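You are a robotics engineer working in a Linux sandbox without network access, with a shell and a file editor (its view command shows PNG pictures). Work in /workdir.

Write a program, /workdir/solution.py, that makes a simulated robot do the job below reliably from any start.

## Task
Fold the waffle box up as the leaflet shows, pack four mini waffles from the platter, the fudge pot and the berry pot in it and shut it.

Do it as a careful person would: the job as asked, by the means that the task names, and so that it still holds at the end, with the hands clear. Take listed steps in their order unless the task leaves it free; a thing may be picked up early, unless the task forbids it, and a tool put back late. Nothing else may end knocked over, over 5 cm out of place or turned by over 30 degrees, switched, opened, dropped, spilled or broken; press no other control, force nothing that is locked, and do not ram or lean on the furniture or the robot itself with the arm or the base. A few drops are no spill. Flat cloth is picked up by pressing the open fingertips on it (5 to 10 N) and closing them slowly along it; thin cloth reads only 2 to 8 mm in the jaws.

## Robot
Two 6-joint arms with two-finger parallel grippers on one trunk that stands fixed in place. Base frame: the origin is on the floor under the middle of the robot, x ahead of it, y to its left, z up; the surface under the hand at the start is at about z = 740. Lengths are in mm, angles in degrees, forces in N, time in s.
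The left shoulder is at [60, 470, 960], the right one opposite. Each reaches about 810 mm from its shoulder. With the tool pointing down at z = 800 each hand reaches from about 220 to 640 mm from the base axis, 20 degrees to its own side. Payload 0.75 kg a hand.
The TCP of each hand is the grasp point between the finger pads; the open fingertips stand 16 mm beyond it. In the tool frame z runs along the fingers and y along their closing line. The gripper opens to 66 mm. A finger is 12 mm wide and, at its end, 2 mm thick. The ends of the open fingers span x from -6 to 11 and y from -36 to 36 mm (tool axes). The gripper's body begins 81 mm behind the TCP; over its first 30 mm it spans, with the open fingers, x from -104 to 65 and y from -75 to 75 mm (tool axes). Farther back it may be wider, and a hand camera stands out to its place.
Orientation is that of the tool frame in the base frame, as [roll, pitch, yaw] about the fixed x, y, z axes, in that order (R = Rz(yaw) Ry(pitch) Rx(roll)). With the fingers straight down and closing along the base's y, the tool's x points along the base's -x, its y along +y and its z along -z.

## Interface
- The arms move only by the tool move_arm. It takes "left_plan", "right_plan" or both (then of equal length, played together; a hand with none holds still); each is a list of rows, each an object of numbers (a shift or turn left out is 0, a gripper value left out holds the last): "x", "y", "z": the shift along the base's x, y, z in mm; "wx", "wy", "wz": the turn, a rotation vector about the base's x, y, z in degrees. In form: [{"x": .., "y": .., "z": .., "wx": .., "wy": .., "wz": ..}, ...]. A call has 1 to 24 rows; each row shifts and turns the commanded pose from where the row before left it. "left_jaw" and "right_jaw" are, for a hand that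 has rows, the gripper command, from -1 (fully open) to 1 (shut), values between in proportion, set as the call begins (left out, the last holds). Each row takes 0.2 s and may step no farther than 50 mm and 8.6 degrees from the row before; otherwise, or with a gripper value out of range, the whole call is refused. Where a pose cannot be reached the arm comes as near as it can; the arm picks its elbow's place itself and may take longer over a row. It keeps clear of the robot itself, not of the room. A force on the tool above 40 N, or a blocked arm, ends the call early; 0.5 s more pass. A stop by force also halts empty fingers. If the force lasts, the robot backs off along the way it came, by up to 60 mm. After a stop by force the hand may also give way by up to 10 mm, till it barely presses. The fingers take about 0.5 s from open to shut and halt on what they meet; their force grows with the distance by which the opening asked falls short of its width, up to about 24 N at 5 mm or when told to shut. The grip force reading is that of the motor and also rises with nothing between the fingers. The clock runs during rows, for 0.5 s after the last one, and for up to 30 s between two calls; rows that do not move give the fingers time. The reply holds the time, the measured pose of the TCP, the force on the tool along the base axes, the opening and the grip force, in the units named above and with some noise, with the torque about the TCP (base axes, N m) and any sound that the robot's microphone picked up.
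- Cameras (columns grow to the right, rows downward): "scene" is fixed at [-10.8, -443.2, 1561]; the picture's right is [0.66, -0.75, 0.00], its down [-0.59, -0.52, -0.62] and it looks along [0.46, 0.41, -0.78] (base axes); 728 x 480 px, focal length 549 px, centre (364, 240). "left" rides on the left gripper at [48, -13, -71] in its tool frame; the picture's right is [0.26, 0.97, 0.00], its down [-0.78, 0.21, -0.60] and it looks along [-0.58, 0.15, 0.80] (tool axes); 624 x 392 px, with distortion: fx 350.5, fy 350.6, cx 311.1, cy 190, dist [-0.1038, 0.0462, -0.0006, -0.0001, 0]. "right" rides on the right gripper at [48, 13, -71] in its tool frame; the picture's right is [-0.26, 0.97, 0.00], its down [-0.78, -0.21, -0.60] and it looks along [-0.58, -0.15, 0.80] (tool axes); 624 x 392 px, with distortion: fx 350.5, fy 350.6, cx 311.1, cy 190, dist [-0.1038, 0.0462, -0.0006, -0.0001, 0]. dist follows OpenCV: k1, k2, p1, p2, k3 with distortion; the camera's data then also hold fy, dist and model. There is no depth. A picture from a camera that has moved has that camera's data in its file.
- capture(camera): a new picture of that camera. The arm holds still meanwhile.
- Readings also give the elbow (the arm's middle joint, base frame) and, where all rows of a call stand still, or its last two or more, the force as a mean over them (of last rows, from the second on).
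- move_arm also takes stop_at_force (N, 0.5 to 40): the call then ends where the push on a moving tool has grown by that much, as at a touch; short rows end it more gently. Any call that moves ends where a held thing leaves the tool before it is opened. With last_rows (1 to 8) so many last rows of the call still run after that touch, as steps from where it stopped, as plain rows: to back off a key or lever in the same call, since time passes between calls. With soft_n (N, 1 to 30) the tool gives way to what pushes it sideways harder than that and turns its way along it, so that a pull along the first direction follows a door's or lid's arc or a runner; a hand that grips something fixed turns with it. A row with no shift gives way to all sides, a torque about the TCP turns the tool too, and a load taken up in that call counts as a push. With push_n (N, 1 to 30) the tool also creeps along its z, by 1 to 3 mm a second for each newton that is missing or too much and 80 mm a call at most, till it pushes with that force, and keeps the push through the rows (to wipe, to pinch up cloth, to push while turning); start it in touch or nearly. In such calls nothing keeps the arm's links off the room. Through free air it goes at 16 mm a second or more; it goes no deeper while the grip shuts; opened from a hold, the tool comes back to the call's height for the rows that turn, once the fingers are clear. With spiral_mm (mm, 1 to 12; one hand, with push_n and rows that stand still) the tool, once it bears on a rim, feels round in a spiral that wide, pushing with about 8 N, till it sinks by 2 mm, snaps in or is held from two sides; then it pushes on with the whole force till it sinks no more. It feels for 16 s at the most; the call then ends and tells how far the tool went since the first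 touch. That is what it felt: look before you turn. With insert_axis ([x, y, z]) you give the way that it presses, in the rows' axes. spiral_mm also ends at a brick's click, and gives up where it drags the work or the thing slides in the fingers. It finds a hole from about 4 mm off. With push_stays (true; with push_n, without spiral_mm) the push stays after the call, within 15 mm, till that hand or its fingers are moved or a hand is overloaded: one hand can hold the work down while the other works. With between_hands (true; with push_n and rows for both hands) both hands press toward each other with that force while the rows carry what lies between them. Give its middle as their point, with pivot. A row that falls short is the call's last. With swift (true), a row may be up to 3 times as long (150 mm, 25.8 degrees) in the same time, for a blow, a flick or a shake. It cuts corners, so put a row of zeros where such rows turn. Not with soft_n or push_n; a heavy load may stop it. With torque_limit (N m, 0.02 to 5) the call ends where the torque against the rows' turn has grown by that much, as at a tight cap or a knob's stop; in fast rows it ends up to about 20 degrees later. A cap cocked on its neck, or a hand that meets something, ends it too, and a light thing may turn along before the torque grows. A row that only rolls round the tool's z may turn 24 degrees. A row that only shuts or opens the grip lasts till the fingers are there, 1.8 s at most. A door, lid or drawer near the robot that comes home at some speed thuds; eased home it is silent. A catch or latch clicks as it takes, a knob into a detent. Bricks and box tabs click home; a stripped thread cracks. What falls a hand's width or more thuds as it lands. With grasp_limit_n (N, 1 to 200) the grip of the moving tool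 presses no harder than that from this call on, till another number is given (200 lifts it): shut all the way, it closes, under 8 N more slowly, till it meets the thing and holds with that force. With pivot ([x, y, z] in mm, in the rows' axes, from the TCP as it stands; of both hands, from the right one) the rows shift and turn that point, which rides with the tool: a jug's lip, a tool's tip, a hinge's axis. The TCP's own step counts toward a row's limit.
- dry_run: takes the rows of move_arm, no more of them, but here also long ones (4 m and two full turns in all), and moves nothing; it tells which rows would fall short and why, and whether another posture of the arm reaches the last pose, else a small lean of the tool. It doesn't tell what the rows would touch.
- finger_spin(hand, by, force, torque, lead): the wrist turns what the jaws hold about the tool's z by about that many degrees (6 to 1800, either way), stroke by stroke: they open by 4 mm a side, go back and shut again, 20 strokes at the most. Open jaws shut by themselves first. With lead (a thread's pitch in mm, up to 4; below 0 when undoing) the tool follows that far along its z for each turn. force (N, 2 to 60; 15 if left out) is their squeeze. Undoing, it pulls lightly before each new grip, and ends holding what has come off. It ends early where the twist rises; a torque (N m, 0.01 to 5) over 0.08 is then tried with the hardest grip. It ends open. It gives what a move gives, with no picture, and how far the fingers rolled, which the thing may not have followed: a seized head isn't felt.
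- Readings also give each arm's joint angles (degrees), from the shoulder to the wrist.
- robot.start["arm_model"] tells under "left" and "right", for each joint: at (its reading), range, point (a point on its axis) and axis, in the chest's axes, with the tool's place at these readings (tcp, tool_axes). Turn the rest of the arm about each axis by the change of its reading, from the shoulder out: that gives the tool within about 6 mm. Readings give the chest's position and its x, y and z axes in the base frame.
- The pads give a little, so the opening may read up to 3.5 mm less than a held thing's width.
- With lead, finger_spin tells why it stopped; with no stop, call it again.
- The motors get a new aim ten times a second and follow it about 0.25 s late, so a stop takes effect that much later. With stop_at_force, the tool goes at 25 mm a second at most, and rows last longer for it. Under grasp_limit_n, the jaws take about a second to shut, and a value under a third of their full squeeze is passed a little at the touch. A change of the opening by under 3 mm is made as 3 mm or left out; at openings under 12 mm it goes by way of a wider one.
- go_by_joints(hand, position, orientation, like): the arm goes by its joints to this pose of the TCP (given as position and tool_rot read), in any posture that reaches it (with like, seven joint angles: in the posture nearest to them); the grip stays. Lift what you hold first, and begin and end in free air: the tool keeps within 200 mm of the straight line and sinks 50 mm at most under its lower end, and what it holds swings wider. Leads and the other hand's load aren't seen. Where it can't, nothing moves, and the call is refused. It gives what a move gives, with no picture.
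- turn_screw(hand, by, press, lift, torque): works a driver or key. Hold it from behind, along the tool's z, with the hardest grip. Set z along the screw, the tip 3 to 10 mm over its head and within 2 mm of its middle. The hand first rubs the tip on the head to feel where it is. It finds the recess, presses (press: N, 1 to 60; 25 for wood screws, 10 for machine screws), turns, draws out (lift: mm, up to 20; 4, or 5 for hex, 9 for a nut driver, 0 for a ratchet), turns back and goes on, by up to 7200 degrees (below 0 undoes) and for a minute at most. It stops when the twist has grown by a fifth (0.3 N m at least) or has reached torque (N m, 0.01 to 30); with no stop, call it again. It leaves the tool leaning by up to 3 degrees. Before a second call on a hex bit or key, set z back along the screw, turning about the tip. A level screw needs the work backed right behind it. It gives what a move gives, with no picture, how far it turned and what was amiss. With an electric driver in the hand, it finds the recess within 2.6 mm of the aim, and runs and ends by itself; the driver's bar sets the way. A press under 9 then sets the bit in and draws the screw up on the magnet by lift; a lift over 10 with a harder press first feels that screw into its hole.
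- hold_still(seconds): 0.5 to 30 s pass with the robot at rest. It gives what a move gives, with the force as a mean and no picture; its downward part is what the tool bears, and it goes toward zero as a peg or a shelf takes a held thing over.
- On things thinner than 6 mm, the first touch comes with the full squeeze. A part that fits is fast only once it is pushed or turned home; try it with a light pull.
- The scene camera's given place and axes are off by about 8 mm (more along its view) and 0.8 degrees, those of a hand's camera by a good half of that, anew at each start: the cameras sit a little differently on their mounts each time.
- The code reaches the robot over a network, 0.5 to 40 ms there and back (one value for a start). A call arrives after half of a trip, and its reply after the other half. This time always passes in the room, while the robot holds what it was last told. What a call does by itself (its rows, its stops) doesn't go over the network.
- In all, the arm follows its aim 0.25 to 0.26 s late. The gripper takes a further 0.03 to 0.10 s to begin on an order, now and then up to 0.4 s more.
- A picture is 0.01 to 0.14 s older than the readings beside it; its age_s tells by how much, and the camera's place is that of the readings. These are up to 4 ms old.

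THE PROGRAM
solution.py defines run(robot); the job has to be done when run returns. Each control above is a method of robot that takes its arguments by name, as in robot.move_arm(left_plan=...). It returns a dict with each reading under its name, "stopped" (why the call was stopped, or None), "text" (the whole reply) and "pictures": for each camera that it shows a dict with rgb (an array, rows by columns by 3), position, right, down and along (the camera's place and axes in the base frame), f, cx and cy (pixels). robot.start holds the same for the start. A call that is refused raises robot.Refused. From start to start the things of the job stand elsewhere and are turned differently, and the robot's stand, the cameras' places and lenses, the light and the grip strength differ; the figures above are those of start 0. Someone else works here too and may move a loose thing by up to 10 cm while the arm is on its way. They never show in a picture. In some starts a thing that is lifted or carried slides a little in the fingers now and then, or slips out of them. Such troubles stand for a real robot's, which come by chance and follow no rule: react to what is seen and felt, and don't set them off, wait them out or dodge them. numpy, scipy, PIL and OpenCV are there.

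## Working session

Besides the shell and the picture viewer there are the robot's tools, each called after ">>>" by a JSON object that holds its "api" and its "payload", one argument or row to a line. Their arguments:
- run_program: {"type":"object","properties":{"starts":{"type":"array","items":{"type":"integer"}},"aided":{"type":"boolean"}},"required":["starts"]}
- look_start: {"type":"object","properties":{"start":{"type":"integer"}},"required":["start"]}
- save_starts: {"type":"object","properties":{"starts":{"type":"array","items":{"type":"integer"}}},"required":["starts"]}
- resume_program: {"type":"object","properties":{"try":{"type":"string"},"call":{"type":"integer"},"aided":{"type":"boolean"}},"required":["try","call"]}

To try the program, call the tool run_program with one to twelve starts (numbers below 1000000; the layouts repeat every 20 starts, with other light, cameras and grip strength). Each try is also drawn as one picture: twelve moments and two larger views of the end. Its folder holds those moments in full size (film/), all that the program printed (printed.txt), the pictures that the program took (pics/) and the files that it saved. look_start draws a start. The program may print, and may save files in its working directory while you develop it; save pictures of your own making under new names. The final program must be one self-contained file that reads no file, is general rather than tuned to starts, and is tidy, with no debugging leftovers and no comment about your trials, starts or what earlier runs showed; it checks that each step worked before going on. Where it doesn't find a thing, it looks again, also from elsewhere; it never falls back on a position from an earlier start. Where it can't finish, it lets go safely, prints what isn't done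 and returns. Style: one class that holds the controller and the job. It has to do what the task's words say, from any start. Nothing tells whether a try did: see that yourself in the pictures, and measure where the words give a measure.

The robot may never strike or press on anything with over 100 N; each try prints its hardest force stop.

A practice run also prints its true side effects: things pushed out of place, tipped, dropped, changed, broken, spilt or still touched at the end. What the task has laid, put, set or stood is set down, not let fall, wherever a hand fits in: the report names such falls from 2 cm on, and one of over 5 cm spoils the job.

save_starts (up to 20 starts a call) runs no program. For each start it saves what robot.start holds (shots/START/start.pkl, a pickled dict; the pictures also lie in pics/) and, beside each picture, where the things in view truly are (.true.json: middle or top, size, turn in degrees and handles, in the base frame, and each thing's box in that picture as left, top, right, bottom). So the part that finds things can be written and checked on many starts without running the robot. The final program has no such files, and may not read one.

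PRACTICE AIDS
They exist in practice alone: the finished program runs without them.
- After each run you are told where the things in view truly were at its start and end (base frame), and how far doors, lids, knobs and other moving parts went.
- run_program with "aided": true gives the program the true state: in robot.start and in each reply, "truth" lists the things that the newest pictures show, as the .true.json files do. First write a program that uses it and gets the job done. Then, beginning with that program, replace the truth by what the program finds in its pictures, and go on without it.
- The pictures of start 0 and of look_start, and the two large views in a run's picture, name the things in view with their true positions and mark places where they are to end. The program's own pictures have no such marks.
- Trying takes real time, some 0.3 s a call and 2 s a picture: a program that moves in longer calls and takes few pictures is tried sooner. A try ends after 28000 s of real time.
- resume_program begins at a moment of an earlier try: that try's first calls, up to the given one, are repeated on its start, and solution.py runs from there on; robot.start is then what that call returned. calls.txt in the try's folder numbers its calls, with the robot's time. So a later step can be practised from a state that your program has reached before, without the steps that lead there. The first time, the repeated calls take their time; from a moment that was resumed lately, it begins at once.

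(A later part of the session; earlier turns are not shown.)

```bash
cd /workdir; for s in 10 11 15; do echo "=== $s"; awk '/^== 14/{f=1} f' runs/099_start$s/trace.txt | cut -c1-200 | grep -v 'tip_lid_over:151\|:1543' | head -24; done
```

```text
=== 10
== 14 #671 t1270 shut the box
    #672 approach:992 r -1.9,-123.1,148.7 -2.2,-176.8,111.3 g 65.5 0 F 3,2,-2 lag 2,-0,-0
  #674 t1273 look r (369 -27 3) d(-1.9 -2.6 -0.1|0) 282:8 
    #681 tip_lid_over:1520 l 2.3,431.1,188.1 2.2,380.7,229.9 g 65.5 0 F 1,0,2 lag -2,-1,-0
    #682 tip_lid_over:1521 l 0.4,281.1,48.6 -0.2,264.2,111.8 g 65.5 0 F -1,-0,1 lag -0,3,-6
    #683 tip_lid_over:1523 l -0.4,129.8,47.0 0.1,98.7,104.6 g 65.5 0 F -3,4,1 lag 0,-1,2
    #684 tip_lid_over:1525 l 2.6,118.0,38.0 3.4,86.9,95.6 g 65.5 0 F -3,6,3 lag -3,-4,0
    #685 tip_lid_over:1526 l 4.2,103.7,35.3 4.9,72.5,92.9 g 65.5 0 F -3,6,3 lag -5,-5,0
    #686 tip_lid_over:1527 l 4.1,102.8,32.7 5.1,52.6,74.1 g 65.1 0 F -2,5,2 lag -5,-5,3
    #687 tip_lid_over:1528 l 1.6,99.2,35.7 2.4,49.2,77.3 g 65.1 0 F -0,1,-2 lag -2,-1,-0
    #688 tip_lid_over:1528 l -0.1,95.6,37.8 0.7,45.9,80.4 g 65.5 0 F 1,1,2 lag -0,2,-3
    #689 tip_lid_over:1528 l -0.1,96.0,37.3 0.3,45.8,80.0 g 65.9 1 F 2,-1,3 lag -0,2,-2
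    #690 tip_lid_over:1528 l -0.5,97.9,35.5 -0.3,47.4,77.8 g 65.9 1 F 1,-0,3 lag 0,0,-0
    #691 tip_lid_over:1529 r -0.8,-169.2,127.8 g 0.0 17 F 0,-1,-3 lag 1,-1,2
    #692 tip_lid_over:1530 r -0.7,-142.0,147.1 -0.8,-196.2,109.5 g 65.9 0 F 1,-1,-2 lag 1,-1,2
  #694 t1299 look r (369 -29 3) d(-2.0 -3.5 -0.1|0) bw=90/91 lid=63/62 166:4 
    #695 tuck_flap_in:1542 r -2.7,-46.8,160.5 -2.7,-85.1,148.9 g 40.0 0 F -3,-2,0 lag 3,-2,2
    #700 tuck_flap_in:1544 r 9.3,-51.9,99.9 8.6,-82.5,76.5 g 38.5 0 F -5,-10,24 lag -9,1,-15
    #701 tuck_flap_in:1545 r 0.1,-52.6,70.4 -0.0,-92.6,70.3 g 40.0 0 F -3,-3,2 lag -0,-0,-0
    #702 press_lid:1549 r -0.0,-52.6,69.7 -0.1,-92.6,69.7 g 40.0 0 F -3,-4,1 lag 0,-0,0
    #703 press_lid:1550 r 0.7,-50.8,59.0 0.7,-90.4,58.9 g 39.6 0 F -2,-2,9 lag -1,-2,-5
    #704 press_lid:1551 r 0.8,-50.7,56.8 0.8,-90.7,56.7 g 40.0 1 F 0,-0,13 lag -1,-2,-3
    #706 lift_off:1066 r 1.0,-50.1,57.2 1.0,-89.7,57.0 g 39.6 0 F -0,-1,-0 lag -1,-3,-3
    #707 lift_off:1067 r 1.9,-52.6,111.7 1.9,-92.6,111.8 g 40.0 0 F 1,0,-2 lag -2,-0,2
=== 11
== 14 #661 t1258 shut the box
    #662 approach:992 r -1.1,-122.3,150.3 -1.4,-176.1,112.4 g 65.8 0 F 4,2,-1 lag 1,-1,-1
  #664 t1262 look r (369 -28 3) d(1.4 -0.2 -0.1|0) 283:13 
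    #670 tip_lid_over:1520 l 0.4,429.1,187.4 0.7,378.8,229.4 g 65.5 0 F 0,0,2 lag -1,1,0
    #671 tip_lid_over:1521 l 0.8,282.7,46.3 0.3,266.0,109.7 g 65.5 0 F -2,0,2 lag -1,1,-4
    #672 tip_lid_over:1523 l 0.0,129.5,46.6 0.6,98.7,104.4 g 65.5 0 F -2,3,2 lag -0,-0,2
    #673 tip_lid_over:1525 l 2.5,116.5,36.3 3.4,85.7,94.1 g 65.5 0 F -2,5,3 lag -3,-3,2
    #674 tip_lid_over:1526 l 4.9,103.1,33.7 5.6,72.3,91.5 g 65.5 0 F -2,6,3 lag -5,-5,2
    #675 tip_lid_over:1527 l 5.0,101.0,32.6 6.0,50.8,74.7 g 65.5 0 F -1,4,3 lag -6,-3,3
    #676 tip_lid_over:1528 l 1.9,99.4,33.2 2.5,49.1,75.0 g 65.5 0 F 4,-0,-1 lag -2,-1,2
    #677 tip_lid_over:1528 l -1.7,96.3,35.8 -1.4,46.3,77.8 g 65.3 0 F 3,-1,-2 lag 2,2,-1
    #678 tip_lid_over:1528 l -3.2,95.8,36.1 -2.5,45.6,78.6 g 65.8 0 F 1,-1,3 lag 3,2,-1
    #679 tip_lid_over:1528 l -3.3,96.5,34.4 -2.6,46.0,76.9 g 66.0 1 F -1,-0,4 lag 3,2,1
    #680 tip_lid_over:1529 r -2.1,-170.0,130.7 g 0.0 17 F 1,-1,-2 lag 2,-0,-1
    #681 tip_lid_over:1530 r -2.2,-142.8,150.3 -2.7,-196.8,112.7 g 65.8 0 F 0,0,-3 lag 2,-0,-2
  #683 t1286 look r (368 -33 3) d(0.7 0.4 0.0|0) Nw=90/83 bw=90/91 lid=62/62 248:7 
    #684 tuck_flap_in:1542 r -3.9,-49.7,162.6 -4.0,-87.6,150.6 g 39.8 0 F -4,-3,-0 lag 4,-1,-1
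    #689 tuck_flap_in:1544 r 5.1,-54.5,89.1 5.0,-86.7,65.6 g 39.8 0 F 0,-4,6 lag -5,4,-4
    #690 tuck_flap_in:1545 r -1.5,-54.2,72.3 -1.9,-94.0,72.2 g 39.8 0 F -4,-4,2 lag 2,1,-2
    #691 press_lid:1549 r -1.5,-54.2,72.2 -1.7,-94.0,72.2 g 39.8 0 F -3,-5,2 lag 2,1,-2
    #692 press_lid:1550 r -0.3,-52.5,60.9 -0.5,-91.5,60.5 g 39.0 0 F 0,-2,8 lag 0,-1,-7
    #693 press_lid:1551 r -0.6,-53.7,57.0 -1.0,-93.7,56.8 g 40.0 1 F 2,1,8 lag 1,1,-3
    #695 lift_off:1066 r -0.2,-52.2,58.5 -0.5,-91.7,58.1 g 39.5 0 F 2,2,0 lag 0,-1,-4
    #696 lift_off:1067 r -3.3,-53.4,113.7 -3.6,-93.2,113.7 g 39.8 0 F 0,0,-2 lag 3,0,0
=== 15
== 14 #790 t1419 shut the box
    #791 approach:992 r 1.7,-122.9,147.1 2.0,-176.9,109.4 g 65.9 0 F 5,2,-1 lag -2,-0,2
  #793 t1422 look r (361 -29 5) d(6.4 2.6 0.8|0) top=92/86 in=88/94 184:14 
    #800 tip_lid_over:1520 l 12.6,416.6,211.2 11.9,367.5,255.2 g 65.9 0 F 1,0,2 lag -12,13,-24
    #801 tip_lid_over:1521 l 10.8,290.4,34.2 10.0,275.5,98.4 g 65.9 0 F -1,4,4 lag -10,9,-25
  #802 STOP stopped in row 15 (left hand): the force on the tool passed its limit at 40 N (t
    #804 tip_lid_over:1523 l 60.6,151.6,80.3 61.8,123.3,139.8 g 65.9 0 F 0,4,1 lag -2,-2,0
ERR shut:1561 tip_lid_over:1523 move:869 follow:862 play:1711 play:840 stopped in row 15 (left hand): the force on the tool passed its limit at 40 N (the reading
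    #805 <lambda>:1582 r 25.3,-138.6,19.4 g 0.0 24 F -0,-2,0 lag -2,2,-0
    #806 <lambda>:1583 r 29.2,-134.8,28.6 27.8,-150.9,10.0 g 24.6 0 F 0,-4,1 lag -5,6,0
    #807 <lambda>:1584 r 20.0,-179.9,75.1 18.8,-196.2,56.2 g 25.0 0 F 3,2,-4 lag 0,-1,-0
    #808 <lambda>:1585 r 20.9,-180.4,209.3 19.6,-196.8,190.4 g 25.0 0 F -0,0,-3 lag -1,-1,0
    #809 park:906 r -69.1,-335.5,232.5 -57.7,-400.4,232.6 g 65.9 0 F 1,1,-0 lag 1,1,-3
    #810 <lambda>:1582 l 60.0,150.4,81.1 61.2,122.1,140.7 g 65.9 0 F 0,1,-1 lag -1,-0,-1
    #811 <lambda>:1583 l 60.0,150.4,81.2 61.2,122.1,140.8 g 65.9 0 F 1,-0,-1 lag -1,-0,-1
    #812 <lambda>:1584 l 55.3,211.6,110.8 56.7,183.5,170.4 g 65.9 0 F 3,-2,-2 lag -1,1,-0
    #813 <lambda>:1585 l 55.3,214.3,168.0 56.4,186.0,227.5 g 65.9 0 F -0,0,-3 lag -1,-1,2
    #814 park:906 l 16.0,460.5,229.6 -6.4,398.5,229.5 g 65.9 0 F -1,-1,-2 lag -0,1,0
  #815 t1455 look  (401 -96 3) d(7.6 2.0 -0.0|0) flap=67/55 top=91/86 in=89/94 lid=-30/-16 47:100 183:40 
    #816 approach:992 r 26.6,-72.7,94.3 26.9,-112.7,94.4 g 40.0 0 F -3,-3,1 lag 1,-1,1
  #818 t1460 look r (400 -96 3) d(7.1 2.3 0.0|0) top=91/86 in=89/94 184:42 185:42 
    #819 hold_tray:1073 r 28.6,-71.8,24.6 28.6,-111.8,24.6 g 40.0 0 F 2,0,1 lag -1,-1,0
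    #820 hold_tray:1074 r 27.7,-73.4,24.4 27.5,-113.4,24.5 g 40.0 0 F 3,2,-2 lag 0,0,1
    #821 hold_tray:1075 r 27.4,-89.4,24.6 g 8.3 33 F 3,3,0 lag 1,0,0
```

```bash
cd /workdir && for s in 1 7 8 15; do echo "=== $s"; awk '/^== 9 /{f=1} /^== 13/{f=0} f' runs/099_start$s/log.txt | cut -c1-170 | head -34; done
```

```text
=== 1
== 9 #397 t821 raise the back wall
  #402 t827 look l (384 52 -15) d(-6.3 1.1 -0.0|0) 329:5 
  #409 hold l gap 2.0 lag [-0.1 -0.   1. ]
  #412 hold l gap 2.0 lag [ 2.3 -1.8 -0. ]
  #418 t881 look l (387 50 -15) d(-6.8 0.5 0.6|0) 290:11 
== 10 #418 t881 fold the near wing in
  #422 t885 look l (387 50 -15) d(-6.8 0.5 0.6|0) 303:15 
  #428 hold l gap 2.0 lag [-0.9 -0.3 -0.4]
  #431 hold l gap 2.5 lag [ 3.3 -2.  -0.7]
  #438 t940 look l (387 50 -15) d(-6.8 -0.3 -0.4|0) flap=-5/-5 330:6 
ERR fold_wing:1357 the near wing springs back too far
  #449 t957 look  (387 51 -15) d(-7.1 0.6 0.7|0) Nw=90/79 bw=36/37 240:6 
  #452 t961 look r (387 51 -15) d(-7.0 0.6 0.7|0) Nw=90/79 237:6 
  #458 hold r gap 8.5 lag [ 1.5 -1.7 -0.6]
  #462 t972 look l (387 52 -15) d(-6.7 0.6 0.6|0) 261:21 
  #468 hold l gap 2.0 lag [ 1.3  0.9 -0. ]
  #471 hold l gap 2.2 lag [ 3.  -1.   0.4]
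  #478 t1028 look l (387 51 -15) d(-6.8 -0.0 -0.4|0) flap=-2/-2 333:7 
ERR fold_wing:1357 the near wing springs back too far
  #489 t1045 look  (388 52 -15) d(-7.2 0.4 -0.1|0) Nw=90/79 238:6 
  #492 t1049 look r (388 53 -15) d(-7.1 0.5 -0.1|0) Nw=90/79 233:6 
  #498 hold r gap 8.5 lag [ 0.1 -2.  -1.2]
  #502 t1060 look l (388 54 -15) d(-6.5 0.8 -0.3|0) 259:19 
  #507 hold l gap 2.0 lag [-0.5 -0.2 -0.1]
  #510 hold l gap 2.2 lag [ 2.4 -1.5 -0.1]
  #517 t1115 look l (389 53 -15) d(-6.4 0.5 -0.3|0) 328:7 
ERR fold_wing:1357 the near wing springs back too far
  #528 t1133 look  (390 54 -15) d(-6.2 0.5 -0.2|0) Nw=90/75 229:12 
  #531 t1137 look r (390 55 -15) d(-6.2 0.7 -0.1|0) Nw=90/75 224:13 
  #537 hold r gap 8.5 lag [ 0.2 -0.6 -0.7]
  #541 t1147 look l (390 55 -15) d(-7.1 0.7 -0.3|0) 257:21 
  #547 hold l gap 2.0 lag [-0.  -0.5 -0.1]
  #550 hold l gap 2.2 lag [ 2.  -1.9  1. ]
  #557 t1203 look l (390 55 -16) d(-6.8 0.7 0.5|0) 326:7 
=== 7
== 9 #402 t834 raise the back wall
  #407 t840 look l (384 49 -15) d(6.0 -2.9 0.4|0) 321:9 
  #417 hold l gap 1.9 lag [ 0.3 -0.2  1.5]
  #420 hold l gap 1.7 lag [ 0.6  0.1 -0.4]
  #426 t896 look l (386 47 -15) d(6.0 -4.4 0.4|0) 264:26 
== 10 #426 t896 fold the near wing in
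  #430 t899 look l (386 47 -15) d(5.9 -3.8 0.4|0) 288:16 
  #436 hold l gap 1.7 lag [0.7 0.2 2.1]
  #439 hold l gap 2.1 lag [ 2.   0.4 -0.1]
  #446 t954 look l (385 47 -15) d(6.0 -4.9 0.4|0) 301:9 
ERR fold_wing:1357 the near wing springs back too far
  #457 t971 look  (384 48 -15) d(6.8 -3.9 0.3|0) Nw=90/81 bw=37/37 248:9 
  #460 t975 look r (384 49 -15) d(7.1 -3.3 0.4|0) Nw=90/81 227:11 
  #466 hold r gap 8.4 lag [-1.1 -0.2 -0.6]
  #470 t986 look l (383 49 -15) d(5.9 -3.4 0.4|0) 251:19 
  #476 hold l gap 1.7 lag [ 0.3 -0.2 -0.7]
  #479 hold l gap 2.1 lag [ 1.6 -0.7 -0.5]
  #486 t1042 look l (383 47 -14) d(6.7 -4.6 -0.3|0) 307:9 
ERR fold_wing:1357 the near wing springs back too far
  #497 t1059 look  (383 49 -14) d(6.8 -3.8 0.2|0) Nw=91/84 249:7 
  #500 t1063 look r (383 50 -14) d(7.4 -3.1 0.4|0) Nw=91/84 230:8 
  #506 hold r gap 8.6 lag [-0.1 -1.8 -2.5]
  #510 t1074 look l (383 51 -14) d(6.9 -3.8 0.5|0) 247:16 
  #516 hold l gap 1.7 lag [ 0.3 -0.1  0.6]
  #519 hold l gap 2.1 lag [ 2.6 -0.3 -1.5]
  #526 t1129 look l (382 50 -13) d(6.6 -4.3 -0.4|0) 309:10 
ERR fold_wing:1357 the near wing springs back too far
  #537 t1146 look  (382 51 -13) d(6.7 -3.9 0.3|0) Nw=91/81 247:10 
  #540 t1151 look r (382 52 -12) d(7.4 -3.4 0.5|0) Nw=91/83 231:8 
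  #546 hold r gap 8.4 lag [1.1 0.1 0.6]
  #550 t1161 look l (382 51 -13) d(7.0 -3.6 0.4|0) 239:19 
  #555 hold l gap 1.7 lag [-0.3 -1.  -1.7]
  #558 hold l gap 1.9 lag [ 2.   0.1 -1. ]
  #565 t1217 look l (379 49 -13) d(6.3 -4.2 0.3|0) flap=-3/-2 bw=34/33 305:11 
=== 8
== 9 #439 t899 raise the back wall
  #444 t905 look l (382 52 -15) d(2.6 1.7 0.5|0) 327:5 
  #452 hold l gap 1.8 lag [ 1.  -0.2  1.9]
  #455 hold l gap 1.8 lag [ 0.1 -0.5 -1.1]
  #461 t960 look l (385 49 -15) d(2.4 1.6 0.9|0) 294:15 
== 10 #461 t960 fold the near wing in
  #465 t964 look l (385 48 -15) d(2.2 1.5 0.9|0) Nw=0/-4 306:12 
  #471 hold l gap 1.8 lag [ 0.1  0.4 -0.3]
  #474 hold l gap 2.2 lag [-0.1 -1.2 -0.6]
  #481 t1019 look l (386 49 -15) d(1.8 1.6 0.7|0) 326:7 
ERR fold_wing:1357 the near wing springs back too far
  #492 t1036 look  (385 49 -15) d(2.0 1.6 0.9|0) Nw=90/83 bw=37/38 268:6 
  #495 t1041 look r (385 49 -15) d(2.3 1.6 1.0|0) Nw=90/83 259:9 
  #501 hold r gap 8.3 lag [-0.8 -0.  -1.3]
  #505 t1051 look l (385 48 -15) d(1.8 2.2 -0.0|0) 272:12 
  #508 hold l gap 1.8 lag [-0.2 -0.7  1.6]
  #511 hold l gap 2.2 lag [ 0.1 -1.4 -1.6]
  #518 t1105 look l (385 47 -15) d(1.7 1.4 -0.1|0) 327:8 
ERR fold_wing:1357 the near wing springs back too far
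  #529 t1122 look  (384 48 -15) d(2.5 1.3 0.2|0) Nw=90/81 266:7 
  #532 t1126 look r (385 49 -15) d(2.7 1.5 0.2|0) Nw=90/81 254:11 
  #538 hold r gap 8.3 lag [-0.1 -2.  -1.5]
  #542 t1137 look l (385 49 -15) d(1.6 1.4 0.3|0) 272:11 
  #545 hold l gap 1.8 lag [0.3 0.9 1.6]
  #548 hold l gap 2.2 lag [ 0.6  0.1 -2. ]
  #555 t1191 look l (385 49 -15) d(2.1 1.5 0.3|0) 332:7 
ERR fold_wing:1357 the near wing springs back too far
  #566 t1208 look  (385 50 -15) d(2.4 2.1 0.4|0) Nw=90/81 264:6 
  #569 t1212 look r (386 50 -14) d(2.7 2.3 0.5|0) Nw=90/81 252:10 
  #575 hold r gap 8.3 lag [-0.1 -0.9 -0.8]
  #579 t1223 look l (385 50 -14) d(1.7 1.7 0.6|0) 275:10 
  #585 hold l gap 1.8 lag [-2.   0.4 -2.7]
  #588 hold l gap 1.8 lag [-0.4  0.4 -2.5]
  #595 t1279 look l (385 50 -14) d(2.0 1.5 0.6|0) 330:8 
=== 15
== 9 #506 t970 raise the back wall
  #511 t976 look l (376 54 -12) d(7.6 1.6 0.7|0) 299:8 
  #515 t978 look l (376 53 -13) d(7.1 1.3 0.4|0) 301:9 
  #525 hold l gap 1.9 lag [-3.7  8.4 -6.4]
  #528 hold l gap 1.9 lag [-10.4  14.3 -20. ]
  #534 t1035 look l (392 48 -15) d(8.6 1.7 1.0|1) top=91/86 in=90/94 266:16 
== 10 #534 t1035 fold the near wing in
  #538 t1038 look l (391 47 -15) d(8.4 1.3 1.0|0) top=91/86 in=90/94 277:28 
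  #544 hold l gap 1.9 lag [-7.7  2.1 -4.4]
  #547 hold l gap 4.2 lag [-12.    4.4 -20.6]
  #554 t1093 look l (396 41 -17) d(8.1 0.1 0.4|0) flap=-6/-7 top=92/86 in=88/94 301:15 
== 11 #554 t1093 fold the far wing in
  #558 t1097 look l (344 59 6) d(6.3 0.5 -0.3|0) top=92/86 in=89/94 bw=32/28 141:5 
  #562 t1100 look l (351 56 6) d(5.6 0.5 0.1|0) top=92/86 in=89/94 153:5 
  #567 t1108 look l (352 56 6) d(7.0 0.4 0.3|0) Fw=0/5 top=92/86 in=89/94 109:3 
  #573 hold l gap 1.9 lag [ -5.5   4.9 -11.6]
  #576 hold l gap 2.6 lag [ -9.5  13.3 -21.8]
  #583 t1163 look l (358 54 5) d(6.2 0.3 0.2|0) flap=-0/-14 top=92/86 in=88/94 205:17 
== 12 #583 t1163 fold the flap in
  #591 hold l gap 1.9 lag [-1.7  6.1 -9.7]
  #593 hold l gap 1.9 lag [ -8.8  16.5 -24.5]
  #599 t1202 look l (362 58 4) d(8.0 0.9 0.4|0) flap=55/54 top=93/86 in=88/94 174:8 
```

```bash
cd /workdir && awk '/^== 7 /{f=1} /^== 9/{f=0} f' runs/099_start15/log.txt | cut -c1-200 | head -60; grep -n -i refused runs/099_start*/log.txt | cut -c1-260 | head -20
```

```text
== 7 #370 t736 fold the near back ear in
  #373 t740 look r (365 51 -7) d(8.1 1.5 0.5|0) N=89/90 F=89/89 fw=89/90 top=86/86 in=93/94 131:2 
  #379 hold r gap 8.3 lag [-1.  -0.3 -2.4]
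  #383 t749 look l (365 49 -7) d(7.5 1.4 0.5|0) 163:2 
  #389 hold l gap 1.9 lag [ -2.5   3.3 -11.2]
  #391 hold l gap 1.9 lag [-12.1  -0.9 -17.6]
  #398 t800 look l (376 42 -9) d(7.1 1.3 -0.0|0) Nbe=87/87 204:6 
== 8 #398 t800 fold the far back ear in
  #402 t805 look l (376 43 -9) d(7.3 1.7 0.0|0) 148:11 
  #408 hold l gap 0.0 lag [26.5 -9.4 -7.8]
ERR fold_ear:1219 clamp:1044 check_hold:1717 check_hold:1048 the left hand does not hold the card
  #419 t828 look  (368 49 -8) d(7.5 1.3 0.1|0) Fbe=-5/39 189:16 
  #422 t832 look r (368 49 -8) d(7.5 1.4 0.1|0) Fbe=-5/39 160:16 
  #428 hold r gap 8.3 lag [0.8 1.5 2.6]
  #432 t842 look l (368 47 -8) d(8.0 0.8 1.0|0) Fbe=-5/39 100:14 
  #438 hold l gap 0.0 lag [ 20.6 -15.8  -8.3]
ERR fold_ear:1219 clamp:1044 check_hold:1717 check_hold:1048 the left hand does not hold the card
  #449 t867 look  (369 50 -8) d(8.3 0.6 1.0|0) Fbe=0/41 189:14 
  #452 t870 look r (370 50 -8) d(8.6 0.7 1.0|0) Fbe=0/41 170:15 
  #458 hold r gap 8.3 lag [-1.  -2.2 -2.6]
  #462 t880 look l (370 50 -8) d(7.6 1.0 0.2|0) Fbe=0/41 110:19 109:20 
  #468 hold l gap 0.0 lag [ 26.4 -13.9  -7.5]
ERR fold_ear:1219 clamp:1044 check_hold:1717 check_hold:1048 the left hand does not hold the card
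  #479 t906 look  (369 50 -8) d(7.7 1.2 0.4|0) Fbe=4/46 188:14 
  #482 t910 look r (369 50 -8) d(8.1 1.3 0.5|0) Fbe=4/46 165:15 
  #488 hold r gap 8.3 lag [-0.8 -0.6 -2.6]
  #492 t920 look l (368 49 -7) d(8.1 1.5 0.6|0) Fbe=4/46 108:17 106:17 
  #498 hold l gap 1.9 lag [ 0.8 -0.9 -6.6]
  #499 hold l gap 2.2 lag [-14.5  11.2 -19.4]
  #506 t970 look l (378 48 -10) d(6.7 1.6 0.7|1) Fbe=92/87 145:4 
```

```bash
cd /workdir && for s in 4 9 14; do echo "=== $s"; awk '/^== 6 /{f=1} /^ERR|^== 7/{if(f)exit} f' runs/099_start$s/trace.txt | cut -c1-200 | sed 's/roll_inner_wall://' ; done
```

```text
=== 4
== 6 #309 t640 roll the inner wall over
    #310 1265 r -1.1,-146.4,116.0 -0.8,-206.2,88.4 g 65.9 0 F -3,-4,0 lag 1,1,-0
    #311 1266 r 0.3,-139.4,84.2 0.5,-199.1,56.3 g 65.9 0 F 1,0,2 lag -0,-1,-2
    #312 1268 r -1.1,-104.9,85.9 -0.9,-164.7,58.5 g 65.8 0 F -3,-4,1 lag 1,0,1
    #313 1268 r -0.9,-62.0,72.4 -0.9,-121.9,45.0 g 65.8 0 F -2,-5,2 lag 1,3,2
    #314 1268 r -1.1,-54.3,51.3 -1.0,-114.3,23.8 g 65.9 0 F -2,-4,3 lag 1,3,1
    #315 1271 r -0.2,-53.3,48.5 -0.3,-103.6,40.2 g 51.0 0 F -3,-6,3 lag 0,2,3
    #316 1274 r -0.2,-52.0,42.5 0.1,-102.8,37.8 g 51.0 0 F -3,-6,4 lag 0,3,3
    #317 1276 r -0.1,-50.4,42.9 -0.1,-101.1,38.2 g 51.0 0 F 1,2,0 lag 0,2,2
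    #318 1274 r -0.1,-54.2,35.0 -0.0,-101.9,33.8 g 47.7 0 F -2,-5,5 lag 0,3,2
    #319 1276 r -0.2,-51.7,37.0 -0.0,-100.0,35.6 g 48.3 1 F -2,-3,0 lag 0,1,0
    #320 1274 r -0.3,-54.4,28.6 -0.3,-99.8,28.7 g 45.4 0 F -2,-5,5 lag 0,-0,1
    #321 1274 r -0.1,-57.0,24.2 0.2,-99.6,24.3 g 42.6 1 F 0,0,7 lag -0,-1,-1
    #322 1274 r 0.6,-62.3,17.2 0.8,-100.5,17.4 g 38.2 0 F 1,2,4 lag -1,-0,2
    #323 1274 r 0.4,-66.8,15.7 0.5,-99.8,15.9 g 33.0 2 F 4,8,0 lag -0,-1,-0
    #324 1274 r 0.6,-71.6,14.8 0.6,-99.6,15.0 g 28.0 3 F 2,3,4 lag -1,-0,-1
  #325 STOP stopped in row 3 (right hand): the held thing left the tool; the commanded pose 
    #327 1278 r 1.2,-75.0,13.3 1.3,-98.7,13.5 g 23.7 28 F -4,-11,20 lag -1,1,-3
    #328 1279 r 1.3,-75.8,13.4 1.4,-98.8,13.4 g 23.0 25 F -4,-10,23 lag -1,1,-3
    #329 1279 r 1.4,-75.9,13.4 1.4,-98.6,13.4 g 22.7 25 F -8,-21,25 lag -1,1,-3
    #330 1280 r 1.3,-80.8,13.7 1.3,-99.1,13.4 g 18.3 25 F 1,1,5 lag -1,-3,-4
    #331 1281 r 1.5,-81.8,13.6 1.5,-98.7,13.5 g 16.9 22 F 0,-1,4 lag -1,-3,-4
    #332 1283 r 1.6,-81.8,13.7 1.6,-98.9,13.4 g 17.1 14 F 1,0,5 lag -2,-3,-4
    #333 1283 r 1.6,-81.6,13.7 1.6,-99.0,13.4 g 17.4 8 F 1,1,4 lag -2,-3,-4
    #334 1283 r 1.6,-81.7,13.7 1.6,-99.1,13.4 g 17.4 7 F 0,1,3 lag -2,-3,-4
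    #335 1283 r 1.6,-81.6,13.7 1.6,-99.1,13.4 g 17.5 4 F -1,-3,-1 lag -2,-3,-4
    #336 1283 r 1.6,-81.7,13.7 1.6,-99.1,13.4 g 17.5 4 F -1,-2,-1 lag -2,-3,-4
    #337 1284 r -0.4,-80.4,3.4 -0.4,-99.4,3.1 g 19.0 3 F -0,1,8 lag 0,-3,5
    #338 1285 r -0.3,-71.8,3.9 -0.4,-105.1,3.2 g 33.3 1 F 0,-1,-0 lag 0,-5,4
    #339 1286 r -4.3,-72.8,77.8 -4.4,-105.8,77.8 g 33.0 0 F -1,-1,-4 lag 4,-2,2
    #340 1291 r -35.7,-86.8,63.0 30.2,-86.9,62.3 g 65.9 0 F -1,1,3 lag 3,-3,-1
    #341 1292 r -35.2,-89.5,59.9 30.7,-89.3,59.8 g 65.9 0 F 3,7,0 lag 2,-1,2
    #342 1292 r -32.5,-91.7,60.1 33.4,-91.7,60.0 g 65.9 0 F 0,-0,-4 lag -0,2,2
    #343 1292 r -32.0,-91.0,61.3 33.9,-91.1,61.2 g 65.9 0 F -1,0,-3 lag -1,1,1
    #344 1292 r -32.5,-90.3,62.4 33.4,-90.2,62.3 g 65.9 0 F 0,-0,-3 lag -0,0,-0
    #345 1293 r -34.1,-87.4,60.0 31.8,-87.4,60.3 g 65.9 0 F -0,-2,4 lag 1,-3,-3
    #346 1294 r -34.3,-87.6,55.3 31.4,-87.6,55.2 g 65.7 0 F 1,2,19 lag 1,-2,-0
    #347 lift_off:1066 r -34.2,-87.7,56.7 31.7,-87.3,56.6 g 65.9 0 F 0,-1,-3 lag 1,-2,-2
    #348 lift_off:1067 r -35.2,-89.4,100.1 30.7,-89.0,99.9 g 65.9 0 F -0,0,-2 lag 2,-1,-0
=== 9
== 6 #357 t716 roll the inner wall over
    #358 1265 r 2.5,-142.6,116.1 2.6,-201.8,88.2 g 65.5 0 F -1,-2,1 lag -3,-3,-0
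    #359 1266 r 1.2,-139.1,83.3 1.2,-198.3,55.4 g 65.5 0 F 1,0,2 lag -1,-1,-1
    #360 1268 r -0.4,-105.0,87.1 -0.3,-164.4,59.4 g 65.5 0 F -2,-5,1 lag 0,0,-0
    #361 1268 r -0.4,-61.9,71.6 -0.5,-121.4,44.1 g 65.5 0 F -2,-5,2 lag 0,3,2
    #362 1268 r -0.5,-52.3,51.8 -0.4,-112.0,24.0 g 65.9 0 F -2,-4,5 lag 0,1,1
    #363 1271 r -0.3,-53.7,49.5 -0.4,-103.7,40.9 g 50.7 0 F -2,-5,2 lag 0,3,2
    #364 1274 r -0.4,-52.1,41.4 -0.5,-102.6,36.4 g 50.7 0 F -1,-6,4 lag 0,3,4
    #365 1276 r -0.6,-51.1,43.6 -0.6,-101.6,38.8 g 50.7 0 F -0,-0,-1 lag 1,2,2
    #366 1274 r -0.4,-52.5,35.8 -0.5,-100.2,34.2 g 47.7 0 F -2,-5,6 lag 0,1,1
    #367 1274 r -0.9,-54.6,28.6 -0.8,-102.3,28.6 g 47.7 0 F -2,-4,4 lag 1,1,1
    #368 1274 r -0.6,-56.4,22.2 -0.5,-99.3,22.2 g 42.9 1 F -0,2,6 lag 1,-1,1
  #369 STOP stopped in row 3 (right hand): the held thing left the tool; the commanded pose 
    #371 1274 r -0.7,-62.3,15.7 -0.6,-100.4,15.8 g 38.1 0 F 0,0,4 lag 1,-0,3
    #372 1276 r -0.8,-62.4,15.7 -0.6,-100.9,15.8 g 38.5 2 F 4,8,-2 lag 1,0,3
    #373 1274 r -0.8,-65.7,14.4 -0.6,-99.4,14.3 g 33.7 1 F 3,8,2 lag 1,-1,1
    #374 1274 r -0.8,-69.7,13.3 -0.6,-98.9,13.4 g 29.2 2 F 2,5,2 lag 1,-2,0
  #375 STOP stopped in row 3 (right hand): the held thing left the tool; the commanded pose 
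    #377 1278 r 0.0,-75.3,12.1 0.1,-98.2,12.2 g 22.9 21 F -3,-8,16 lag -0,1,-2
    #378 1279 r 0.2,-74.9,12.2 0.3,-97.8,12.3 g 22.9 21 F -4,-9,21 lag -0,0,-2
    #379 1279 r 0.4,-74.7,12.1 0.5,-97.6,11.9 g 22.9 20 F -4,-10,23 lag -0,0,-2
    #380 1280 r 0.2,-78.6,12.3 0.3,-97.8,11.9 g 19.2 23 F 1,2,1 lag -0,-5,-2
    #381 1281 r 0.2,-79.8,12.3 0.3,-97.9,12.0 g 18.1 20 F 0,2,-1 lag -0,-4,-2
    #382 1283 r 0.2,-79.9,12.4 0.3,-98.0,12.0 g 18.1 11 F 1,3,1 lag -0,-4,-2
    #383 1283 r 0.2,-80.0,12.4 0.4,-98.1,12.0 g 18.1 8 F -1,0,-3 lag -0,-4,-2
    #384 1283 r 0.3,-79.9,12.4 0.5,-98.0,12.0 g 18.1 6 F 0,2,1 lag -0,-4,-2
    #385 1283 r 0.4,-79.8,12.5 0.5,-98.3,12.1 g 18.5 3 F -2,-1,-2 lag -0,-4,-2
    #386 1283 r 0.4,-79.8,12.6 0.5,-98.3,12.2 g 18.5 3 F -1,-1,-2 lag -0,-4,-2
    #387 1284 r 0.1,-78.5,4.9 0.1,-98.5,4.5 g 20.0 4 F 1,7,5 lag -0,-5,3
    #388 1285 r -0.4,-71.7,4.8 -0.2,-105.0,4.0 g 33.3 1 F -0,0,-2 lag 0,-5,4
    #389 1286 r -2.3,-74.4,80.0 -2.2,-107.3,80.0 g 32.9 0 F 1,3,-2 lag 2,-1,-0
    #390 1291 r -33.3,-88.3,63.4 32.6,-88.2,63.6 g 65.9 0 F 1,2,1 lag 0,-2,-2
    #391 1292 r -33.5,-90.1,60.2 32.4,-89.9,60.1 g 65.9 0 F -3,-5,1 lag 1,-0,2
    #392 1292 r -33.6,-90.7,61.9 32.3,-90.6,61.5 g 65.9 0 F 0,1,-2 lag 1,1,0
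    #393 1292 r -32.2,-89.8,62.7 33.7,-89.8,62.8 g 65.9 0 F 3,6,-2 lag -1,-0,-1
    #394 1292 r -32.2,-89.0,62.1 33.7,-88.9,62.4 g 65.9 0 F 3,7,-2 lag -1,-1,-0
    #395 1293 r -32.9,-90.2,58.4 33.0,-90.0,58.5 g 65.9 0 F -2,-4,3 lag -0,0,-1
    #396 1294 r -32.7,-89.8,54.1 33.2,-89.7,54.2 g 65.9 0 F -0,-1,20 lag -0,-0,1
    #397 lift_off:1066 r -32.5,-88.8,56.5 33.4,-88.3,56.6 g 65.9 0 F -0,-2,-2 lag -0,-1,-2
    #398 lift_off:1067 r -33.4,-90.8,100.7 32.5,-90.3,100.8 g 65.9 0 F 0,-0,-3 lag 0,1,-1
=== 14
== 6 #297 t621 roll the inner wall over
    #298 1265 r -0.8,-144.2,116.9 -0.9,-204.0,88.9 g 66.0 0 F -2,-3,0 lag 1,-1,-1
    #299 1266 r 0.0,-137.5,85.4 0.2,-197.2,57.2 g 66.0 0 F 2,2,2 lag -0,-3,-3
    #300 1268 r -1.4,-104.2,87.4 -1.6,-163.9,59.5 g 65.9 0 F -2,-4,0 lag 1,-0,-0
    #301 1268 r -1.1,-59.4,71.2 -1.1,-119.2,43.5 g 65.9 0 F -3,-5,1 lag 1,0,3
    #302 1268 r -1.0,-52.8,51.0 -1.2,-112.7,23.3 g 66.0 0 F -2,-5,4 lag 1,1,1
    #303 1271 r -0.4,-53.3,49.2 -0.4,-103.5,40.7 g 50.9 0 F -3,-5,2 lag 0,2,3
    #304 1274 r -0.2,-51.3,42.0 -0.3,-102.0,36.9 g 50.9 0 F -3,-6,4 lag 0,3,3
    #305 1276 r -0.0,-49.8,42.9 -0.2,-100.5,37.9 g 50.9 0 F -1,-2,-2 lag 0,1,3
    #306 1274 r -0.2,-53.0,35.5 -0.5,-100.9,33.9 g 47.9 0 F -2,-6,4 lag 0,2,2
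    #307 1276 r -0.1,-51.8,35.1 -0.5,-99.8,33.7 g 48.0 0 F -3,-8,3 lag 0,1,2
    #308 1274 r 0.1,-52.9,28.6 0.1,-100.9,28.5 g 48.0 0 F -3,-6,6 lag -0,-0,1
    #309 1274 r 0.9,-59.0,20.8 0.7,-101.6,21.2 g 42.7 0 F -0,-1,5 lag -1,1,3
    #310 1276 r 0.9,-58.0,20.7 0.8,-100.7,20.9 g 42.7 0 F 3,6,-0 lag -1,0,3
  #311 STOP stopped in row 3 (right hand): the held thing left the tool; the commanded pose 
    #313 1274 r 0.5,-62.4,17.7 0.4,-100.1,17.7 g 37.7 1 F 0,2,5 lag -0,-0,1
    #314 1274 r 1.0,-65.5,14.5 1.2,-100.4,14.5 g 34.9 1 F 3,7,-0 lag -1,-1,1
  #315 STOP stopped in row 3 (right hand): the held thing left the tool; the commanded pose 
    #317 1274 r 1.3,-72.0,13.0 1.4,-100.1,13.0 g 28.1 2 F 4,7,2 lag -1,0,0
  #318 STOP stopped in row 3 (right hand): the held thing left the tool; the commanded pose 
    #320 1278 r 2.1,-76.1,13.1 2.2,-99.0,13.2 g 22.9 24 F -4,-10,17 lag -2,2,-3
    #321 1279 r 2.2,-76.1,13.1 2.3,-98.9,13.2 g 22.8 24 F -6,-14,21 lag -2,2,-3
    #322 1279 r 2.2,-76.0,13.1 2.3,-98.7,13.2 g 22.7 23 F -6,-18,25 lag -2,1,-3
    #323 1280 r 2.1,-80.7,12.7 2.2,-98.7,12.6 g 18.0 25 F 1,1,4 lag -2,-3,-3
    #324 1281 r 2.9,-90.0,12.4 g 8.2 29 F 0,-1,6 lag -3,1,-2
    #325 1283 r 2.9,-89.8,12.5 g 8.6 15 F -1,-6,2 lag -3,1,-2
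    #326 1283 r 2.9,-89.6,12.5 g 8.9 7 F -2,-6,0 lag -3,1,-2
    #327 1283 r 3.0,-89.6,12.5 g 8.9 8 F -2,-4,1 lag -3,1,-2
    #328 1283 r 3.0,-89.5,12.5 3.0,-98.6,12.5 g 9.1 4 F -1,-5,-1 lag -3,1,-2
    #329 1283 r 3.0,-89.5,12.5 3.0,-98.6,12.5 g 9.1 4 F -1,-5,0 lag -3,1,-2
  #330 HEARD click, click
    #330 1284 r 2.1,-89.7,3.7 2.1,-98.9,3.7 g 9.2 2 F -0,0,15 lag -2,1,4
    #331 1285 r 3.5,-83.4,3.4 3.7,-115.1,4.0 g 31.7 0 F -4,-10,18 lag -4,6,4
    #332 1286 r -1.5,-73.0,79.5 -1.3,-106.2,79.7 g 33.2 0 F -1,0,-2 lag 1,-2,0
    #333 1291 r -32.5,-88.4,63.0 33.5,-88.2,63.4 g 66.0 0 F 1,1,1 lag -0,-2,-1
    #334 1292 r -33.7,-89.8,60.7 32.3,-89.7,60.8 g 66.0 0 F 1,2,2 lag 1,-0,1
    #335 1292 r -31.5,-91.7,61.5 34.5,-91.9,61.3 g 66.0 0 F 0,1,-2 lag -2,2,1
    #336 1292 r -31.6,-89.7,62.8 34.4,-89.8,62.9 g 66.0 0 F 3,7,-2 lag -1,-0,-1
    #337 1292 r -32.9,-89.7,63.5 33.1,-89.4,63.2 g 66.0 0 F -2,-7,1 lag -0,-0,-1
    #338 1293 r -32.6,-88.5,59.3 33.4,-88.2,59.3 g 66.0 0 F 0,1,1 lag -0,-2,-2
    #339 1294 r -33.1,-89.4,55.4 32.9,-89.1,55.4 g 66.0 0 F -0,-2,20 lag 0,-1,-0
    #340 lift_off:1066 r -33.4,-89.6,55.0 32.6,-89.4,54.9 g 66.0 0 F 1,-1,-2 lag 0,-1,0
    #341 lift_off:1067 r -33.8,-89.1,101.2 32.2,-88.8,101.2 g 66.0 0 F 0,-1,-3 lag 1,-1,-1
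    #342 lift_off:1066 l -33.9,49.2,6.1 31.9,48.8,6.2 g 65.8 0 F 0,-1,-3 lag -1,-2,1
    #343 lift_off:1067 l -35.1,46.7,96.8 30.7,46.1,96.4 g 65.8 0 F -0,-0,-3 lag 0,0,1
```

```bash
cd /workdir && for d in runs/099_start*; do echo $d $(grep -E 'roll_inner_wall:(1279|1280|1281)' $d/trace.txt | head -4 | sed -E 's/.*roll_inner_wall:([0-9]+) r ([^ ]+) .*g ([0-9.]+) ([0-9]+) .*/\1:\2 g\3 f\4/' | tail -3); done; awk '/^== 6 /{f=1} /^== 8/{exit} f' runs/099_start15/trace.txt | grep -E ' l |STOP|SHORT|==' | cut -c1-200;  awk '/^== 3 /{f=1} /^== 6/{exit} f' runs/099_start15/trace.txt | grep -E ' l |STOP|SHORT|==' | cut -c1-200
```

```text
runs/099_start1 1279:-0.6,-71.9,10.4 g24.8 f5 1280:-0.4,-79.2,11.5 g17.2 f20 1281:-0.1,-87.5,11.9 g8.3 f26
runs/099_start10 1279:-1.3,-73.1,10.2 g23.7 f17 1280:-1.3,-78.4,11.1 g18.5 f16 1281:-1.1,-88.0,11.0 g8.5 f21
runs/099_start11 1279:-1.1,-71.0,10.2 g26.3 f3 1280:-1.3,-76.8,10.9 g20.0 f19 1281:-1.1,-86.6,11.0 g10.1 f22
runs/099_start14 1279:2.2,-76.0,13.1 g22.7 f23 1280:2.1,-80.7,12.7 g18.0 f25 1281:2.9,-90.0,12.4 g8.2 f29
runs/099_start15 1279:1.1,-74.6,8.6 g24.0 f5 1280:2.8,-88.7,9.7 g8.3 f27 1281:2.9,-89.0,10.2 g8.3 f26
runs/099_start16
runs/099_start3 1279:-0.4,-71.1,8.8 g26.1 f4 1280:-0.8,-84.6,10.4 g12.5 f19 1281:-0.8,-88.5,11.0 g8.4 f19
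runs/099_start4 1279:1.4,-75.9,13.4 g22.7 f25 1280:1.3,-80.8,13.7 g18.3 f25 1281:1.5,-81.8,13.6 g16.9 f22
runs/099_start6 1280:-0.9,-84.7,12.2 g12.8 f27 1281:-0.8,-89.2,12.0 g8.2 f30
runs/099_start7 1279:-0.3,-72.4,10.1 g25.3 f8 1280:-0.2,-88.7,12.2 g8.4 f27 1281:-0.1,-88.7,12.2 g8.4 f26
runs/099_start8 1279:-1.0,-72.6,8.3 g25.6 f3 1280:-0.3,-88.1,9.0 g7.9 f33 1281:-0.5,-88.5,9.2 g7.9 f33
runs/099_start9 1279:0.4,-74.7,12.1 g22.9 f20 1280:0.2,-78.6,12.3 g19.2 f23 1281:0.2,-79.8,12.3 g18.1 f20
== 6 #328 t675 roll the inner wall over
  #345 STOP stopped in row 3 (right hand): the held thing left the tool; the commanded pose 
  #346 STOP stopped (right hand): the held thing left the tool; the commanded pose is now th
    #369 lift_off:1066 l -19.5,40.1,28.6 46.3,40.9,30.8 g 65.9 0 F 0,0,-2 lag -14,11,-22
    #370 lift_off:1067 l -16.8,42.1,118.1 49.0,43.3,120.4 g 65.9 0 F -1,-1,-2 lag -17,9,-22
== 7 #370 t736 fold the near back ear in
    #381 approach:992 l -103.3,119.0,123.9 -59.7,123.0,125.4 g 43.8 0 F 3,-2,-1 lag -14,12,-25
  #383 t749 look l (365 49 -7) d(7.5 1.4 0.5|0) 163:2 
    #384 fold_ear:1216 l -104.6,119.3,56.9 -61.0,123.5,58.4 g 43.8 0 F 0,1,1 lag -13,12,-25
    #385 fold_ear:1217 l -118.0,133.8,34.5 -74.4,137.5,34.6 g 43.8 0 F 1,-1,1 lag 0,-3,-2
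    #386 fold_ear:1217 l -116.3,128.2,33.2 -72.8,132.7,33.5 g 43.8 0 F -1,2,1 lag -1,3,-0
    #387 fold_ear:1217 l -111.8,126.0,43.6 -68.3,130.8,44.5 g 43.8 0 F 0,-1,-3 lag -6,5,-11
    #388 fold_ear:1217 l -112.4,127.5,43.8 -68.9,132.3,44.4 g 43.8 0 F -0,0,-1 lag -5,3,-11
    #389 fold_ear:1219 l -94.3,129.6,44.2 g 1.9 33 F -2,-1,3 lag -3,3,-11
  #389 hold l gap 1.9 lag [ -2.5   3.3 -11.2]
    #391 fold_ear:1220 l -57.0,61.0,50.6 g 1.9 33 F -4,7,-4 lag -12,-1,-18
  #391 hold l gap 1.9 lag [-12.1  -0.9 -17.6]
    #393 fold_ear:1224 l -39.2,89.3,50.4 g 1.9 33 F 4,-1,-5 lag -13,6,-17
    #394 fold_ear:1225 l -38.4,98.0,52.7 -37.8,76.2,53.0 g 21.8 0 F 1,-1,-2 lag -14,7,-20
    #395 fold_ear:1226 l -38.1,95.8,119.4 -37.5,74.1,120.0 g 21.8 0 F 0,0,-3 lag -14,10,-20
    #396 approach:992 l -37.8,106.2,120.7 -35.9,62.5,121.9 g 43.8 0 F 5,-3,-0 lag -15,11,-21
  #398 t800 look l (376 42 -9) d(7.1 1.3 -0.0|0) Nbe=87/87 204:6 
== 3 #202 t403 fold the far front ear in
    #204 approach:992 l -31.1,50.8,72.3 34.8,51.1,72.3 g 65.9 0 F 4,-2,-2 lag -2,1,0
  #206 t410 look l (359 51 -8) d(5.9 1.0 -0.1|0) 153:6 
    #207 hold_floor:1060 l -33.3,52.1,17.4 32.6,51.6,17.2 g 65.9 0 F -2,1,2 lag 0,0,-2
    #208 hold_floor:1061 l -33.0,51.7,8.1 32.9,51.4,7.8 g 65.9 0 F -3,2,2 lag 0,0,-0
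    #209 hold_floor:1062 l -34.4,52.9,4.4 31.5,52.5,4.3 g 65.9 0 F 1,1,21 lag 1,-1,3
== 4 #226 t468 fold the near front ear in
== 5 #243 t522 raise the front wall
```

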